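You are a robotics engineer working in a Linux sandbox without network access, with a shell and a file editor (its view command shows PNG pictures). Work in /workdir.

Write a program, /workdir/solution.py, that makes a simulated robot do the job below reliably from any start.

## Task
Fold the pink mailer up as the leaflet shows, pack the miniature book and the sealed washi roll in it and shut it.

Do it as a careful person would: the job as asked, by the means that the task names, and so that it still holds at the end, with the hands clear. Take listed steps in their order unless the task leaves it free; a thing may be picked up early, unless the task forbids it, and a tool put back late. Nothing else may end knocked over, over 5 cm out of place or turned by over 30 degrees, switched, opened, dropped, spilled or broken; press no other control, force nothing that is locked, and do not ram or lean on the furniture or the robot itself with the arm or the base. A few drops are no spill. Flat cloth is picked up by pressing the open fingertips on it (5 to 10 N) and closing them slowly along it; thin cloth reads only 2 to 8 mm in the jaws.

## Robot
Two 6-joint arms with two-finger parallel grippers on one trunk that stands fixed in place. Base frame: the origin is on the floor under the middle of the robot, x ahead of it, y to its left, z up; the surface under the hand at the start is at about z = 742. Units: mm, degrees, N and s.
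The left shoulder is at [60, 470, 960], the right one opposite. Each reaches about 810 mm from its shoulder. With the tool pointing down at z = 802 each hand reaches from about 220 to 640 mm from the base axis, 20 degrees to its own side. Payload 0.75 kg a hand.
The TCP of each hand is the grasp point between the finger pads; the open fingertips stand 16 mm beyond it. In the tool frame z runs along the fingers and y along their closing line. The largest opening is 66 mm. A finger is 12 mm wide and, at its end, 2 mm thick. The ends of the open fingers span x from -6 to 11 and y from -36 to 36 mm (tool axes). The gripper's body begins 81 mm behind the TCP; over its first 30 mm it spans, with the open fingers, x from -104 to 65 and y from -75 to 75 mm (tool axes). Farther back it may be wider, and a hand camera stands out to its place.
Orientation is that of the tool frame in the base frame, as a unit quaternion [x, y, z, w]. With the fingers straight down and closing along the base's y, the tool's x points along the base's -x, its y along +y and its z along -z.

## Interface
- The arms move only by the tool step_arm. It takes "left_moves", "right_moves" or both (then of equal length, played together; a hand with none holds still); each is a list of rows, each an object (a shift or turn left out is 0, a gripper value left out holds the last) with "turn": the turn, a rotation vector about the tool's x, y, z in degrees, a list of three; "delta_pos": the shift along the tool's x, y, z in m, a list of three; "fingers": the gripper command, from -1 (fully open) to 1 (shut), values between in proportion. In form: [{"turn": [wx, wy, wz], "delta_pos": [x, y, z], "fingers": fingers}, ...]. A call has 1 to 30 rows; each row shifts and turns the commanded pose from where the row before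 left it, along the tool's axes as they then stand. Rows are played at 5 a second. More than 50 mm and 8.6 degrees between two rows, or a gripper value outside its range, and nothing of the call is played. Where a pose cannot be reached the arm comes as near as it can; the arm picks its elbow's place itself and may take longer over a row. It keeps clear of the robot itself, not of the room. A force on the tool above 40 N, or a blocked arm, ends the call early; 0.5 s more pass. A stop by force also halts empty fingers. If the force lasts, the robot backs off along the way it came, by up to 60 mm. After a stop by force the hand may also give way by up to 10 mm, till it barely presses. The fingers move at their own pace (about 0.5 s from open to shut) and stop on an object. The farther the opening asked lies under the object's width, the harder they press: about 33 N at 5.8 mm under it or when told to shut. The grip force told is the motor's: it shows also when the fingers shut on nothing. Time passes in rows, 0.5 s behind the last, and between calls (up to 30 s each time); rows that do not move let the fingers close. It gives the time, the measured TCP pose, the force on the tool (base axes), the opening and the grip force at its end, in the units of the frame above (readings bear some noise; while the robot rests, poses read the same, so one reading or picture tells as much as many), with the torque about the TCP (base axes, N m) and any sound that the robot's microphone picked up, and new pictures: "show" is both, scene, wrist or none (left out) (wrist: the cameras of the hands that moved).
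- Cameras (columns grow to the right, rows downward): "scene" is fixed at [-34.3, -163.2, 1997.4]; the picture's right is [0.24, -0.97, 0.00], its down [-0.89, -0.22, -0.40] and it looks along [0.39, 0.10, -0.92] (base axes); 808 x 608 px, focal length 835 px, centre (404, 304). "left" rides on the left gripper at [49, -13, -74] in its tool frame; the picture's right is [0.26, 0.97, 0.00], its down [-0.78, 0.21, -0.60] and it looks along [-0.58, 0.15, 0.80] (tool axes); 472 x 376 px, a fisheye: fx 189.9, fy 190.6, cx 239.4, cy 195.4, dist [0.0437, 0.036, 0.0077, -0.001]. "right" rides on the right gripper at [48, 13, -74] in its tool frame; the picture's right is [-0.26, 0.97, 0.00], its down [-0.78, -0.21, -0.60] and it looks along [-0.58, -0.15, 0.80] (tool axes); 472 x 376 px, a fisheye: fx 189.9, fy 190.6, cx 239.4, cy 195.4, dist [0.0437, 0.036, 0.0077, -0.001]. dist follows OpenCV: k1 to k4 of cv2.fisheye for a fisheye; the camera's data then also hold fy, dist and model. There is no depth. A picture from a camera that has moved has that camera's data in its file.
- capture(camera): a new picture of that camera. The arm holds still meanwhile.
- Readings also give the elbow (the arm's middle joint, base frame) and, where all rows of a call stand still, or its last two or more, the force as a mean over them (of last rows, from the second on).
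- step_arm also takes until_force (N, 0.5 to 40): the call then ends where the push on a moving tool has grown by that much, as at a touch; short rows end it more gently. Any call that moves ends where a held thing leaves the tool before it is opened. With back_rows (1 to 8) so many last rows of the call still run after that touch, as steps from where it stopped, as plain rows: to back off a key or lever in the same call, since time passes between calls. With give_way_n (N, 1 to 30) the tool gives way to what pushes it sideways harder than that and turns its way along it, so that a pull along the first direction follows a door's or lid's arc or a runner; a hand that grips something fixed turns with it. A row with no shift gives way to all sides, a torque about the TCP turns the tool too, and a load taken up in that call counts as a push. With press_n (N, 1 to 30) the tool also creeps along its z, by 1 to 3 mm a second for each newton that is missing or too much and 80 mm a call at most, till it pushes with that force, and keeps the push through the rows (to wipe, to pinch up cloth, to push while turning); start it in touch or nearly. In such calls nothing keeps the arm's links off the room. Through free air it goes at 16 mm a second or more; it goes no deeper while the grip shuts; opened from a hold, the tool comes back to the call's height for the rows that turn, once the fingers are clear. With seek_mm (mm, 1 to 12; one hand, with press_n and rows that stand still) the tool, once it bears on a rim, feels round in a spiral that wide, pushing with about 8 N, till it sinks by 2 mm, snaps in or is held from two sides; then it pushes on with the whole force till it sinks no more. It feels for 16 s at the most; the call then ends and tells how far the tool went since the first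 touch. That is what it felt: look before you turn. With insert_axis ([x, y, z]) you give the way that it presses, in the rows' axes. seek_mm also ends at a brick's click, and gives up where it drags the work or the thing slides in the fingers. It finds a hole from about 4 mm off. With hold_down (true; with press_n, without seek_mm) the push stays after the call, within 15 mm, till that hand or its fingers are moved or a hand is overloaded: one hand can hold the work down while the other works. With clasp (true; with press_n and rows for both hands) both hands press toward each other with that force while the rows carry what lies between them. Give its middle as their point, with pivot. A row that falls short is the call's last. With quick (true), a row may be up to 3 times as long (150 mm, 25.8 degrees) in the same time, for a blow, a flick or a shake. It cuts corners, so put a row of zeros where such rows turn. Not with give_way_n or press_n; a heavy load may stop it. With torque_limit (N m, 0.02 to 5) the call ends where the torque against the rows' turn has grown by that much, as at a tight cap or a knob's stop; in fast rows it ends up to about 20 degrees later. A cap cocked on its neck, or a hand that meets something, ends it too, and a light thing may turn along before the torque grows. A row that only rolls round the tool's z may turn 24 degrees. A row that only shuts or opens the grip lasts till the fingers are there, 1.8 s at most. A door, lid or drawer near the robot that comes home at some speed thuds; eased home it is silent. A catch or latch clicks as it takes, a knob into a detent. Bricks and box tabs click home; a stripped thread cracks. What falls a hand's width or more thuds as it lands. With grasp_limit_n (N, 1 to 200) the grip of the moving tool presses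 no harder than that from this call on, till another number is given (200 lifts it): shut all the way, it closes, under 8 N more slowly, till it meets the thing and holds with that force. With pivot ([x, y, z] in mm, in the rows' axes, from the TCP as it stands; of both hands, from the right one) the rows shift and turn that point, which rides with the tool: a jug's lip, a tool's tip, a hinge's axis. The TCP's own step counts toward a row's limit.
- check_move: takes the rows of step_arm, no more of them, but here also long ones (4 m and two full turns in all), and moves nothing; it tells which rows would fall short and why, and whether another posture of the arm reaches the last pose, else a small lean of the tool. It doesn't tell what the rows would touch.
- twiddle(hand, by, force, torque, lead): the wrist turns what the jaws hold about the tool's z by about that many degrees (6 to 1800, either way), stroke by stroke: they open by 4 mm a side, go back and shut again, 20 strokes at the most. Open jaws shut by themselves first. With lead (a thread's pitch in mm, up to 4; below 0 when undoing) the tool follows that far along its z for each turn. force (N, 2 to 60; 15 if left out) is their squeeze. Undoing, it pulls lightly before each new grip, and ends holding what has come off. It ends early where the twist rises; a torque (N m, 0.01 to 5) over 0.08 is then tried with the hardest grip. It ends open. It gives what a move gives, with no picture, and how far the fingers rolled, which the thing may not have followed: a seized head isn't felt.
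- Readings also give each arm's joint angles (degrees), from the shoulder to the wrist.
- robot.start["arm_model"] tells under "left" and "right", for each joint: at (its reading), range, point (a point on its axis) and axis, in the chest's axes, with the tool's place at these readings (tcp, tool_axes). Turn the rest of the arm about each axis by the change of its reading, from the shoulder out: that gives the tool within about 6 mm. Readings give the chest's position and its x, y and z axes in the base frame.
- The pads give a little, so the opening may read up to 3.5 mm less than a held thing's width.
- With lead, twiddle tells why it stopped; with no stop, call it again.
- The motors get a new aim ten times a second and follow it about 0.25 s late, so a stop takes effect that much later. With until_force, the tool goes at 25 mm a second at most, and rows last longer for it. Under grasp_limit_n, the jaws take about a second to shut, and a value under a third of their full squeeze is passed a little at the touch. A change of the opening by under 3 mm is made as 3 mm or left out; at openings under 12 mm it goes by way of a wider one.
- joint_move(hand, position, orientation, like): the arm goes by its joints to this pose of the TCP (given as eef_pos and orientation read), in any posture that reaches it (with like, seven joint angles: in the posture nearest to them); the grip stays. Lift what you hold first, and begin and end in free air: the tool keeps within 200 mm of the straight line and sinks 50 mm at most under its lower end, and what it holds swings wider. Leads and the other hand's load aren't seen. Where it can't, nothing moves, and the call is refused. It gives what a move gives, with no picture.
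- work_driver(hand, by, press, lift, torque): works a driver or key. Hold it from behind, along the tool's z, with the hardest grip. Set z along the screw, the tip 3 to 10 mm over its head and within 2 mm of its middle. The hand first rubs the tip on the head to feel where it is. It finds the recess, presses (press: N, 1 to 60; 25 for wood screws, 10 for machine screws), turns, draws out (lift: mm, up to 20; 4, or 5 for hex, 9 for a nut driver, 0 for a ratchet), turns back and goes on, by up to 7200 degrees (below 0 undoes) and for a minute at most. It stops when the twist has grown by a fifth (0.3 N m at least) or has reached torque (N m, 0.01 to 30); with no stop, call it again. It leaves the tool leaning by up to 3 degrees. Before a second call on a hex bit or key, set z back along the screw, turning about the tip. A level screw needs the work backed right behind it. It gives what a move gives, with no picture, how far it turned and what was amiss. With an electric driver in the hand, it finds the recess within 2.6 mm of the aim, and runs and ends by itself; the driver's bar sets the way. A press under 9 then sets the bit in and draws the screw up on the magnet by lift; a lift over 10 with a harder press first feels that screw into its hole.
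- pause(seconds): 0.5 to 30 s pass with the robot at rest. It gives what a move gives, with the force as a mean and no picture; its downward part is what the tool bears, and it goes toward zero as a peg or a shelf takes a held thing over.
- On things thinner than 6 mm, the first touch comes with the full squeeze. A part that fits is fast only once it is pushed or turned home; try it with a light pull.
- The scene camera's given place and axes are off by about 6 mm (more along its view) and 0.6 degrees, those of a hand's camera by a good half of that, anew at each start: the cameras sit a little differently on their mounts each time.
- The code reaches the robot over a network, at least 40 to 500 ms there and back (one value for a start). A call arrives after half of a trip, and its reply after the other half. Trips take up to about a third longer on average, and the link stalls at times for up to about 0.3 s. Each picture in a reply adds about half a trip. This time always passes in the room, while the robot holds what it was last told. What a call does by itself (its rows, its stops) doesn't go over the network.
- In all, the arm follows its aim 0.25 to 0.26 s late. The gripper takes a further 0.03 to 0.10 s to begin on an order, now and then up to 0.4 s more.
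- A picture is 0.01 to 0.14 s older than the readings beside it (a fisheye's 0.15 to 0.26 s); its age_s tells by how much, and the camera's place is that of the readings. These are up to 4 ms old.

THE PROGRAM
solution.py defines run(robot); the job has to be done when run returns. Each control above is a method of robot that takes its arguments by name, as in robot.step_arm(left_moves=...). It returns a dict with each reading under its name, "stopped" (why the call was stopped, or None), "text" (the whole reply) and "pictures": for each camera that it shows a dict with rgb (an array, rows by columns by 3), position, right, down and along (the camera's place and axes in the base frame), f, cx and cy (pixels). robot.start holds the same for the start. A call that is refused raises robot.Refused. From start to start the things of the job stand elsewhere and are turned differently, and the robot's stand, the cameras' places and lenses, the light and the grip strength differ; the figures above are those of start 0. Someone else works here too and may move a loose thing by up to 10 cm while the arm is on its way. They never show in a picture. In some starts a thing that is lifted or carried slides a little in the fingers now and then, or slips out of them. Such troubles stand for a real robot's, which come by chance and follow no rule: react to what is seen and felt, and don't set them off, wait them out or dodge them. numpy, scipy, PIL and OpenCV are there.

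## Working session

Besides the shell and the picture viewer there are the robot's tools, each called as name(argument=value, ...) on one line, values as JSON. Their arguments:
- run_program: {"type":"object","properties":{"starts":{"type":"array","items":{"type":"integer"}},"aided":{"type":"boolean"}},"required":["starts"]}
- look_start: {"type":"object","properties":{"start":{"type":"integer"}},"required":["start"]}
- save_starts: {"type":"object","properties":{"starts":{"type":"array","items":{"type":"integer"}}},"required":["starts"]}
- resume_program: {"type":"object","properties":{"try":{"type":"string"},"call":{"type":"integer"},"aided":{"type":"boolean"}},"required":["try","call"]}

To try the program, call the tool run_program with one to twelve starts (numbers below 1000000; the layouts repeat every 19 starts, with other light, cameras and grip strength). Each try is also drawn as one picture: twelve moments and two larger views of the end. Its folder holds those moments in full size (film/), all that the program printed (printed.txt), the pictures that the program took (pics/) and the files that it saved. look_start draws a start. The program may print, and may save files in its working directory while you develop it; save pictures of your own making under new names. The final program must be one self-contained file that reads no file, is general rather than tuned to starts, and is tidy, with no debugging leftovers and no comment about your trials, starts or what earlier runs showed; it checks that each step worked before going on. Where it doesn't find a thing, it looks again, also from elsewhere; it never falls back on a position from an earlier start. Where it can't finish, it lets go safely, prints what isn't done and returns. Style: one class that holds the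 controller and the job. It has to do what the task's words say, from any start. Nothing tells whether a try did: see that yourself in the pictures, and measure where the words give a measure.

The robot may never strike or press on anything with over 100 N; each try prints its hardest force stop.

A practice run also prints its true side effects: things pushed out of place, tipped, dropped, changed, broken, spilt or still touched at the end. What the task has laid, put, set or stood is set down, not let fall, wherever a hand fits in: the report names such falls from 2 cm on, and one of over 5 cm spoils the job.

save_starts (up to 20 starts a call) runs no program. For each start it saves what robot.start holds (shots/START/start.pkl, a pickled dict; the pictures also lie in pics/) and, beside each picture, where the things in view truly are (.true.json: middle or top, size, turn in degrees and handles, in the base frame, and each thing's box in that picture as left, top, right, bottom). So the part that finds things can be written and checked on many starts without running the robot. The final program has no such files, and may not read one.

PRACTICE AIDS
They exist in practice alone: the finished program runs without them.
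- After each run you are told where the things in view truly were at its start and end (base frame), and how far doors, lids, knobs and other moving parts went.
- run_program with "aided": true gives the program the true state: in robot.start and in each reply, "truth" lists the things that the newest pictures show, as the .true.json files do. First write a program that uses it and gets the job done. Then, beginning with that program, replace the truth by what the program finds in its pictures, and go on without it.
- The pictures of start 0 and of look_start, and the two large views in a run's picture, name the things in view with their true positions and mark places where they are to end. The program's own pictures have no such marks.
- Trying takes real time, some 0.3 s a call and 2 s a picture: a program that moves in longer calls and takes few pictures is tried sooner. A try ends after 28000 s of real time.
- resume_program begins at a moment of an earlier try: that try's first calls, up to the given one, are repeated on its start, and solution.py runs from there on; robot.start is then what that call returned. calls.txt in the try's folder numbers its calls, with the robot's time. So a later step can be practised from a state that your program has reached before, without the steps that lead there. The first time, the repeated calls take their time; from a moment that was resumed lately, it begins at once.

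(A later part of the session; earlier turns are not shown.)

```bash
cd /workdir; ls; wc dev/*.py; cat solution.py
```

```text
dev
dry.py
marks
old
pics
runs
shots
solution.py
start0
tmp
    27     66   1484 dev/cam.py
   522   3211  27221 dev/core.py
    75    298   4605 dev/debug.py
    88    283   4646 dev/design.py
    66    140   3772 dev/fit.py
  1217   7889  65501 dev/full.py
   110    368   6329 dev/harness.py
   417   3203  25419 dev/job.py
    39     87   1757 dev/kin.py
    21     75   1379 dev/plot.py
  2582  15620 142113 total
import sys; sys.path.insert(0,'/workdir/dev')
from debug import *
def run(robot): go(robot)
```

```bash
cd /workdir; sed -n 1,420p dev/full.py
```

```text
"""Fold a flat mailer into a box, pack a book and a washi roll in it and shut it.

The cameras fit a model of the creased blank, which also calibrates the arms. All moves are planned in the box's own
frame (u toward the lid, v to the left, z up from the mat) and carry the push that the soft joints need. Card springs
back, so each crease is folded well past the angle at which it is to rest.
"""
import re

import cv2
import numpy as np
from scipy.spatial.transform import Rotation

HANDS = ('left', 'right')
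SIDE = {'left': 1, 'right': -1}
OTHER = {'left': 'right', 'right': 'left'}
U, V, UP = np.eye(3)

JOINTS = [0, 1, 3, 4, 5, 6]                             # the joints that move, among the seven readings
STIFFNESS = np.array([1.25, 4.7, 4.3, 1.1, 2.1, 1.0])   # N m a degree
OPEN = 66.0
TIP = np.array([2.5, 0.0, 16.0])                        # the shut fingertips, in the tool's frame
HAND_PARTS = (((-35, -75, -105), (33, 75, -70)), ((33, -22, -95), (62, 22, -72)), ((-110, -23, -150), (-35, 23, -85)),
              ((-25, -58, -70), (25, 58, -30)))         # rail, camera, camera mount and finger roots
TRUNK = 186.0                                           # low parts of a hand stay ahead of this x

TABLE = 742.0
CARD = 2.6
FOLDING_PLACE = np.array([365.0, -95.0, 0.0])           # x, y and yaw at which both hands reach all creases
PACKING_PLACE = np.array([380.0, -20.0, 0.0])
ASIDE = np.array([270.0, -430.0])
THINGS = {'book': dict(hand='right', width=52, height=18, rim=4.3), 'roll': dict(hand='left', width=48, height=16, rim=8.5)}


def sin(degrees):
    return np.sin(np.radians(degrees))


def cos(degrees):
    return np.cos(np.radians(degrees))


def unit(vector):
    return np.asarray(vector, float) / np.linalg.norm(vector)


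def ramp(value, low, high):
    return np.clip((value - low) / (high - low), 0, 1)


def turn(vector):
    """Rotation matrix of a rotation vector in degrees."""
    return cv2.Rodrigues(np.radians(np.asarray(vector, float)))[0]


def angles_of(matrix):
    """Rotation vector of a rotation matrix, in degrees."""
    return Rotation.from_matrix(matrix).as_rotvec(degrees=True)


def frame(axes=np.eye(3), origin=(0, 0, 0)):
    pose = np.eye(4)
    pose[:3, :3], pose[:3, 3] = axes, origin
    return pose


def inverse(pose):
    return frame(pose[:3, :3].T, -pose[:3, :3].T @ pose[:3, 3])


def carry(pose, points):
    return np.asarray(points, float) @ pose[:3, :3].T + pose[:3, 3]


def nudge(pose, by):
    """The pose shifted by by[:3] and turned about its own origin by by[3:]."""
    return frame(turn(by[3:6]) @ pose[:3, :3], pose[:3, 3] + by[:3])


def gap(pose, origin):
    """The six numbers that nudge origin onto pose."""
    return np.r_[pose[:3, 3] - origin[:3, 3], angles_of(pose[:3, :3] @ origin[:3, :3].T)]


def spin(point, vector):
    """The motion that turns about a point by a rotation vector in degrees."""
    return frame(origin=point) @ frame(turn(vector)) @ frame(origin=-np.asarray(point, float))


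def aim(point, along, camera_side):
    """Tool pose with the fingertips on a point and the fingers pointing along a direction."""
    z = unit(along)
    x = unit(np.asarray(camera_side, float) - z * np.dot(camera_side, z))
    axes = np.array([x, np.cross(z, x), z]).T
    return frame(axes, np.asarray(point, float) - axes @ TIP)


def spot(pose, opening=0.0, push=(0, 0, 0)):
    """A waypoint: the tool's pose, the opening of the jaws and the force with which the tool bears."""
    return pose, float(opening), np.array(push, float)


def pushing(waypoint, push):
    return spot(*waypoint[:2], push)


def gaping(waypoint, opening):
    return spot(waypoint[0], opening, waypoint[2])


def shifted(waypoint, by):
    return (frame(origin=by) @ waypoint[0], *waypoint[1:])


def drawn_back(waypoint, by):
    return (waypoint[0] @ frame(origin=[0, 0, -by]), *waypoint[1:])


def leaning(point, azimuth, elevation, roll, opening=0.0):
    """Waypoint with the fingertips on a point and the hand lying toward a direction; at roll 0 its camera is on top."""
    back = np.array([cos(elevation) * cos(azimuth), cos(elevation) * sin(azimuth), sin(elevation)])
    top = [-cos(azimuth) * back[2], -sin(azimuth) * back[2], cos(elevation)]
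    return spot(aim(point, -back, turn(back * roll) @ top), opening)


def finger(point, back, face, opening, camera_side):
    """Waypoint with one fingertip on a point, its pad toward `face`, and the hand lying toward `back`."""
    across = np.cross(face, back)
    pose = aim(point, -np.asarray(back, float), across * np.sign(np.dot(across, camera_side)))
    pose[:3, 3] += pose[:3, 1] * np.sign(pose[:3, 1] @ face) * opening / 2
    return spot(pose, opening)


def sample(image, pixels):
    flat = pixels.reshape(-1, 1, 2).astype(np.float32)
    parts = [cv2.remap(image, flat[i:i + 30000], None, cv2.INTER_LINEAR) for i in range(0, len(flat), 30000)]
    return np.concatenate(parts).reshape(pixels.shape[:-1])


def lens(picture, points):
    """Pixels of points given in the camera's own axes."""
    focal = np.array([picture['f'], picture.get('fy', picture['f'])])
    centre = np.array([picture['cx'], picture['cy']]) - 0.5
    if picture.get('model') != 'fisheye':
        return points[..., :2] / np.maximum(points[..., 2:], 1) * focal + centre
    radius = np.hypot(points[..., 0], points[..., 1]) + 1e-9
    angle = np.arctan2(radius, points[..., 2])
    bent = angle * np.polyval(np.r_[np.array(picture['dist'])[::-1], 1], np.minimum(angle ** 2, 2.5))
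    return points[..., :2] * (bent / radius)[..., None] * focal + centre


def along_edges(polygon, step=5.0, trim=2.0):
    """Points along an outline and the outward normals there."""
    polygon = np.array(polygon, float)
    following = np.roll(polygon, -1, 0)
    sense = np.sign((polygon[:, 0] * following[:, 1] - polygon[:, 1] * following[:, 0]).sum())
    points, normals = [], []
    for a, b in zip(polygon, following):
        length = np.linalg.norm(b - a)
        if length > 2 * trim + 1:
            count = max(1, int((length - 2 * trim) / step))
            for t in trim + (np.arange(count) + 0.5) * (length - 2 * trim) / count:
                points.append(np.r_[a + (b - a) * t / length, CARD / 2])
                normals.append(np.cross(np.r_[(b - a) / length, 0], UP) * sense)
    return np.array(points), np.array(normals)


def blank_panels():
    """The flat blank. For each panel: its parent, a point of its crease, the way to its free edge and its outline."""
    def mirrored(half):
        return half + [(u, -v) for u, v in half[::-1]]

    panels = {
        'base': (None, None, None, mirrored([(-54, 88), (54, 88)])),
        'front': ('base', (-54, 0), (-1, 0),
                  mirrored([(-102.5, 1), (-104, 5.5), (-107.5, 8.8), (-112.5, 10), (-112.5, 85), (-54, 85)])),
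        'back': ('base', (54, 0), (1, 0), mirrored([(54, 85), (113, 85)])),
        'lid': ('back', (113, 0), (1, 0), mirrored([(113, 77), (217.6, 77)])),
        'tuck': ('lid', (217.6, 0), (1, 0), mirrored([(217.6, 73), (251, 73), (261, 70.5), (269, 63), (271.5, 53)]))}
    ear = [(56, 85), (56, 132), (59, 135), (96, 135), (110, 110), (111, 85)]
    for hand, side in SIDE.items():
        for name, parent, outline in (
                ('front ear', 'front', [(-u, v) for u, v in ear]),
                ('back ear', 'back', ear),
                ('wing', 'lid', [(114, 77), (117, 88), (124, 100), (134, 111), (161, 127), (195, 127), (212, 77)]),
                ('outer', 'base', [(-53, 88), (-53, 147.2), (53, 147.2), (53, 88)]),
                ('top', f'{hand} outer', [(-50, 147.2), (-50, 154.1), (50, 154.1), (50, 147.2)]),
                ('inner', f'{hand} top', [(-50, 154.1), (-47, 211), (47, 211), (50, 154.1)])):
            panels[f'{hand} {name}'] = (parent, (0, side * outline[0][1]), (0, side), [(u, side * v) for u, v in outline])
    return panels


PANELS = blank_panels()
# The estimated state: the box's x, y and yaw; the scene camera's error (6); for each hand its joints' errors (6) and
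# its camera's error (6); the angle of each crease.
SLOT = {'scene': 3, 'left': 9, 'right': 21, **{name: 32 + k for k, name in enumerate(PANELS) if k}}


class Job:
    def __init__(self, robot):
        self.robot = robot
        self.now = robot.start
        self.chain = {}
        chest = np.round(robot.start['chest position'])
        for hand in HANDS:
            model = robot.start['arm_model'][hand]
            axes = Rotation.from_matrix(np.array(model['tool_axes']).T).as_matrix()
            self.chain[hand] = dict(
                zero=np.array(model['at'])[JOINTS], limits=np.array(model['range'])[JOINTS],
                points=np.array(model['point'])[JOINTS] + chest, tool=frame(axes, np.array(model['tcp']) + chest),
                axes=np.array([unit(a) for a in np.array(model['axis'])[JOINTS]]))
        arm_doubt = [0.6, 0.4, 0.6, 2, 2, 2] + [2.5] * 3 + [0.35] * 3
        self.state = np.zeros(49)
        self.spread = np.diag(np.r_[40, 40, 5, [6] * 3, [0.6] * 3, arm_doubt * 2, [0.2] * 16] ** 2)
        self.command, self.goal, self.plan, self.drift, self.holding = {}, {}, {}, {}, {}
        self.lag = {h: np.r_[np.zeros(6), 0.9, 0.3, 0.2, 0.65, 0.37, 0.2, 0.15, 0.2] for h in HANDS}
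        self.lag_spread = {h: np.diag(np.r_[[0.1] * 6, 0.5, 0.3, 0.07, 0.15, 0.1, 0.07, 0.07, 0.07] ** 2) for h in HANDS}
        self.opening = {h: OPEN for h in HANDS}
        self.push = {h: np.zeros(3) for h in HANDS}
        self.strain = {h: np.zeros(6) for h in HANDS}

    # ------------------------------------------------------------------ kinematics

    def forward(self, hand, joints):
        """Tool pose, its Jacobian (mm and degrees per degree) and the joints' places."""
        chain = self.chain[hand]
        pose, axes, points = np.eye(4), [], []
        for axis, point, angle in zip(chain['axes'], chain['points'], joints - chain['zero']):
            axes.append(pose[:3, :3] @ axis)
            points.append(carry(pose, point))
            rotation = turn(axis * angle)
            pose = pose @ frame(rotation, point - rotation @ point)
        pose = pose @ chain['tool']
        axes, points = np.array(axes), np.array(points)
        return pose, np.vstack([np.radians(np.cross(axes, pose[:3, 3] - points)).T, axes.T]), points

    def solve(self, hand, target, joints):
        """Joint angles near the given ones that bring the tool to the target, and what is missing."""
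        weight = np.array([1, 1, 1, 3, 3, 3.0])
        limits = self.chain[hand]['limits']
        for _ in range(50):
            pose, jacobian, _ = self.forward(hand, joints)
            miss = gap(target, pose) * weight
            if np.abs(miss).max() < 0.02:
                break
            jacobian = jacobian * weight[:, None]
            step = np.linalg.solve(jacobian.T @ jacobian + 0.01 * np.eye(6), jacobian.T @ miss)
            joints = np.clip(joints + step / max(1, np.abs(step).max() / 20), limits[:, 0], limits[:, 1])
        return joints, np.abs(miss).max()

    def posture(self, hand, target):
        """The joint angles for a pose with the wrist bent its usual way, or None."""
        wrist = carry(target, [0, 0, -200])
        swivel = np.degrees(np.arctan2(470 - SIDE[hand] * wrist[1], wrist[0] - 60))
        for twist in (0, 90, -90):
            for roll in (0, 120, -120):
                joints, miss = self.solve(hand, target, np.array([swivel, 25, 100, twist, 60, roll], float))
                if miss < 0.5 and joints[4] > 0:
                    return joints
        return None

    def offsets(self, hand, state=None):
        return (self.state if state is None else state)[SLOT[hand]:SLOT[hand] + 6]

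    def read_joints(self, hand, reply=None):
        return np.array((reply or self.now)[hand + '_joint angles'])[JOINTS]

    def read_pose(self, hand, reply=None):
        reply = reply or self.now
        return frame(Rotation.from_quat(reply[hand + '_orientation']).as_matrix(), reply[hand + '_eef_pos'])

    def true_pose(self, hand, state=None, reply=None):
        joints = self.read_joints(hand, reply)
        fix = self.forward(hand, joints + self.offsets(hand, state))[0] @ inverse(self.forward(hand, joints)[0])
        return fix @ self.read_pose(hand, reply)

    def box(self, state=None):
        state = self.state if state is None else state
        return frame(turn([0, 0, state[2]]), [state[0], state[1], TABLE])

    def tip(self, hand, at=TIP):
        """Where the fingertips truly are, in the box's frame."""
        return carry(inverse(self.box()) @ self.true_pose(hand), at)

    def here(self, hand):
        """The waypoint that the hand was last sent to, without its push."""
        return spot(inverse(self.box()) @ self.goal[hand], self.opening[hand])

    def panels(self, state=None):
        """The motion that takes each panel from the flat blank to where it is, in the box's frame."""
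        state = self.state if state is None else state
        poses = {'base': np.eye(4)}
        for name, (parent, crease, out, _) in list(PANELS.items())[1:]:
            poses[name] = poses[parent] @ spin([*crease, CARD / 2], np.array([out[1], -out[0], 0]) * state[SLOT[name]])
        return poses

    def panel(self, name, angle, **others):
        """The motion of one panel if its crease, and any others named, stood at these angles."""
        state = self.state.copy()
        for crease, value in {name: angle, **others}.items():
            state[SLOT[crease]] = value
        return self.panels(state)[name]

    def room(self, waypoint):
        """How far the bulky parts of a hand at a waypoint stay from the card and from the robot's trunk."""
        grid = np.stack(np.meshgrid(*[np.linspace(0, 1, 5)] * 3), -1).reshape(-1, 3)
        points = carry(waypoint[0], np.vstack([low + grid * np.subtract(high, low) for low, high in HAND_PARTS]))
        world = carry(self.box(), points)
        least = world[world[:, 2] < 860, 0].min(initial=999) - TRUNK
        for name, pose in self.panels().items():
            outline = np.array(PANELS[name][3])
            local = carry(inverse(pose), points)
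            beyond = local - np.clip(local, [*outline.min(0), 0], [*outline.max(0), CARD])
            least = min(least, np.linalg.norm(beyond, axis=1).min())
        return least

    # ------------------------------------------------------------------ motion

    def lag_terms(self, hand, joints, drift):
        """The tool's pose and Jacobian, and how the joints' offsets, sag and friction make them trail their command."""
        pose, jacobian, points = self.forward(hand, joints)
        load = [np.linalg.norm((points[4] + points[2] - 2 * points[1])[:2]) / 720, np.linalg.norm((points[4] - points[2])[:2]) / 320]
        return pose, jacobian, np.hstack([np.eye(6), np.eye(6)[:, 1:3] * load, -np.diag(drift)])

    def learn_lag(self, hand):
        """Refine the lag from where a hand has come to rest in free air."""
        _, jacobian, terms = self.lag_terms(hand, self.plan[hand], self.drift[hand])
        sees = jacobian @ terms
        miss = gap(self.read_pose(hand), self.command[hand]) - sees @ self.lag[hand]
        spread = self.lag_spread[hand] + np.diag(np.r_[[0.03] * 6, np.zeros(8)] ** 2)
        noise = jacobian @ jacobian.T * 0.15 ** 2 + np.diag([0.3] * 3 + [0.1] * 3) ** 2
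        gain = spread @ sees.T @ np.linalg.inv(sees @ spread @ sees.T + noise)
        self.lag[hand] = self.lag[hand] + gain @ miss
        self.lag_spread[hand] = spread - gain @ sees @ spread

    def anchor(self, hand, target):
        """Go by the joints to a pose in free air; this also fixes the commanded pose."""
        before = self.read_joints(hand)
        self.now = self.robot.joint_move(hand=hand, position=target[:3, 3].tolist(), like=[30, 10, 0, 95, 0, 75, 30],
                                         orientation=Rotation.from_matrix(target[:3, :3]).as_quat().tolist())
        self.command[hand] = target
        self.plan[hand] = self.read_joints(hand)
        self.drift[hand] = np.clip((self.plan[hand] - before) / 2, -1, 1)
        self.goal[hand] = self.true_pose(hand)

    def row(self, hand, goal, opening, push):
        """One row of step_arm: the goal, plus what the soft joints lose to the push, to sag and to friction."""
        joints, miss = self.solve(hand, goal, self.plan[hand] + self.offsets(hand))
        if miss > 2:
            raise RuntimeError(f'the {hand} hand cannot reach {goal[:3, 3].round()}')
        joints = joints - self.offsets(hand)
        jacobian = self.forward(hand, joints)[1]
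        strain = np.degrees(jacobian[:3]).T @ push / 1000 / STIFFNESS
        self.drift[hand] = np.clip(self.drift[hand] + (joints + strain - self.plan[hand] - self.strain[hand]) / 0.1, -1, 1)
        self.plan[hand], self.goal[hand], self.strain[hand] = joints, goal, strain
        self.push[hand], self.opening[hand] = push, opening
        pose, jacobian, terms = self.lag_terms(hand, joints, self.drift[hand])
        command = nudge(pose, jacobian @ (strain - terms @ self.lag[hand]))
        step = inverse(self.command[hand]) @ command
        self.command[hand] = command
        self.audit()  #D
        return {'delta_pos': (step[:3, 3] / 1000).tolist(), 'turn': angles_of(step[:3, :3]).tolist(), 'fingers': self.fingers(hand)}

    def fingers(self, hand):
        return float(np.clip(1 - 2 * self.opening[hand] / OPEN, -1, 1))

    def rows(self, ways, speed):
        """The rows that lead the hands through their waypoints together, and how many are done at each waypoint."""
        box = self.box()
        rows, ends = {h: [] for h in ways}, [0]
        for leg in range(max(map(len, ways.values()))):
            legs, count = {}, 1
            for hand, way in ways.items():
                pose, opening, push = way[min(leg, len(way) - 1)]
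                tip = self.goal[hand] @ frame(origin=TIP)
                span = gap(box @ pose @ frame(origin=TIP), tip)
                harder = box[:3, :3] @ push - self.push[hand]
                legs[hand] = tip, span, self.opening[hand], opening - self.opening[hand], self.push[hand], harder
                count = max(count, np.linalg.norm(span[:3]) / speed, np.linalg.norm(span[3:]) / min(6.0, 1.5 + speed / 4),
                            np.linalg.norm(harder) / 5)
            count = int(np.ceil(count - 1e-6))
            for share in np.arange(1, count + 1) / count:
                for hand, (tip, span, opening, wider, push, harder) in legs.items():
                    goal = nudge(tip, span * share) @ frame(origin=-TIP)
                    rows[hand].append(self.row(hand, goal, opening + wider * share, push + harder * share))
            ends.append(ends[-1] + count)
        return rows, ends[1:]

    def move(self, speed=25.0, rest=0, free=False, show='none', squeeze=None, again=3, **ways):
        """Lead the hands through their waypoints at `speed` mm a row; `free` tells that they end in free air.

        Card that springs out of the jaws ends a call like a dropped thing; the move is then taken up `again`.
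        """
        ways = {h: way if isinstance(way, list) else [way] for h, way in ways.items()}
        books = (self.command, self.goal, self.plan, self.drift, self.opening, self.push, self.strain)
        before = [dict(book) for book in books]
        try:
            rows, ends = self.rows(ways, speed)
        except RuntimeError:
            for book, entries in zip(books, before):
                book.update(entries)
            raise
        for hand in ways:
            rows[hand] += [{'fingers': self.fingers(hand)}] * rest
        for first in range(0, ends[-1] + rest, 30):
            options = {'grasp_limit_n': squeeze} if squeeze else {}
            self.now = self.robot.step_arm(show=show if first + 30 >= ends[-1] + rest else 'none', **options,
                                           **{h + '_moves': r[first:first + 30] for h, r in rows.items()})
            trouble = self.now['stopped'] or ' '.join(str(v) for k, v in self.now.items() if 'out of reach' in k)
            if trouble:
                print('   STOPPED', trouble[:90])  #D
                self.recover(ways)
                if not again or 'left the tool' not in trouble:
                    raise RuntimeError(trouble)
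                leg = np.searchsorted(ends, first + int(re.search(r'row (\d+)|$', trouble).group(1) or 30))
                remaining = {h: way[min(leg, len(way) - 1):] for h, way in ways.items()}
                return self.move(speed, rest, free, show, squeeze, again - 1, **remaining)
        if free:
            for hand in ways:
                self.learn_lag(hand)
```

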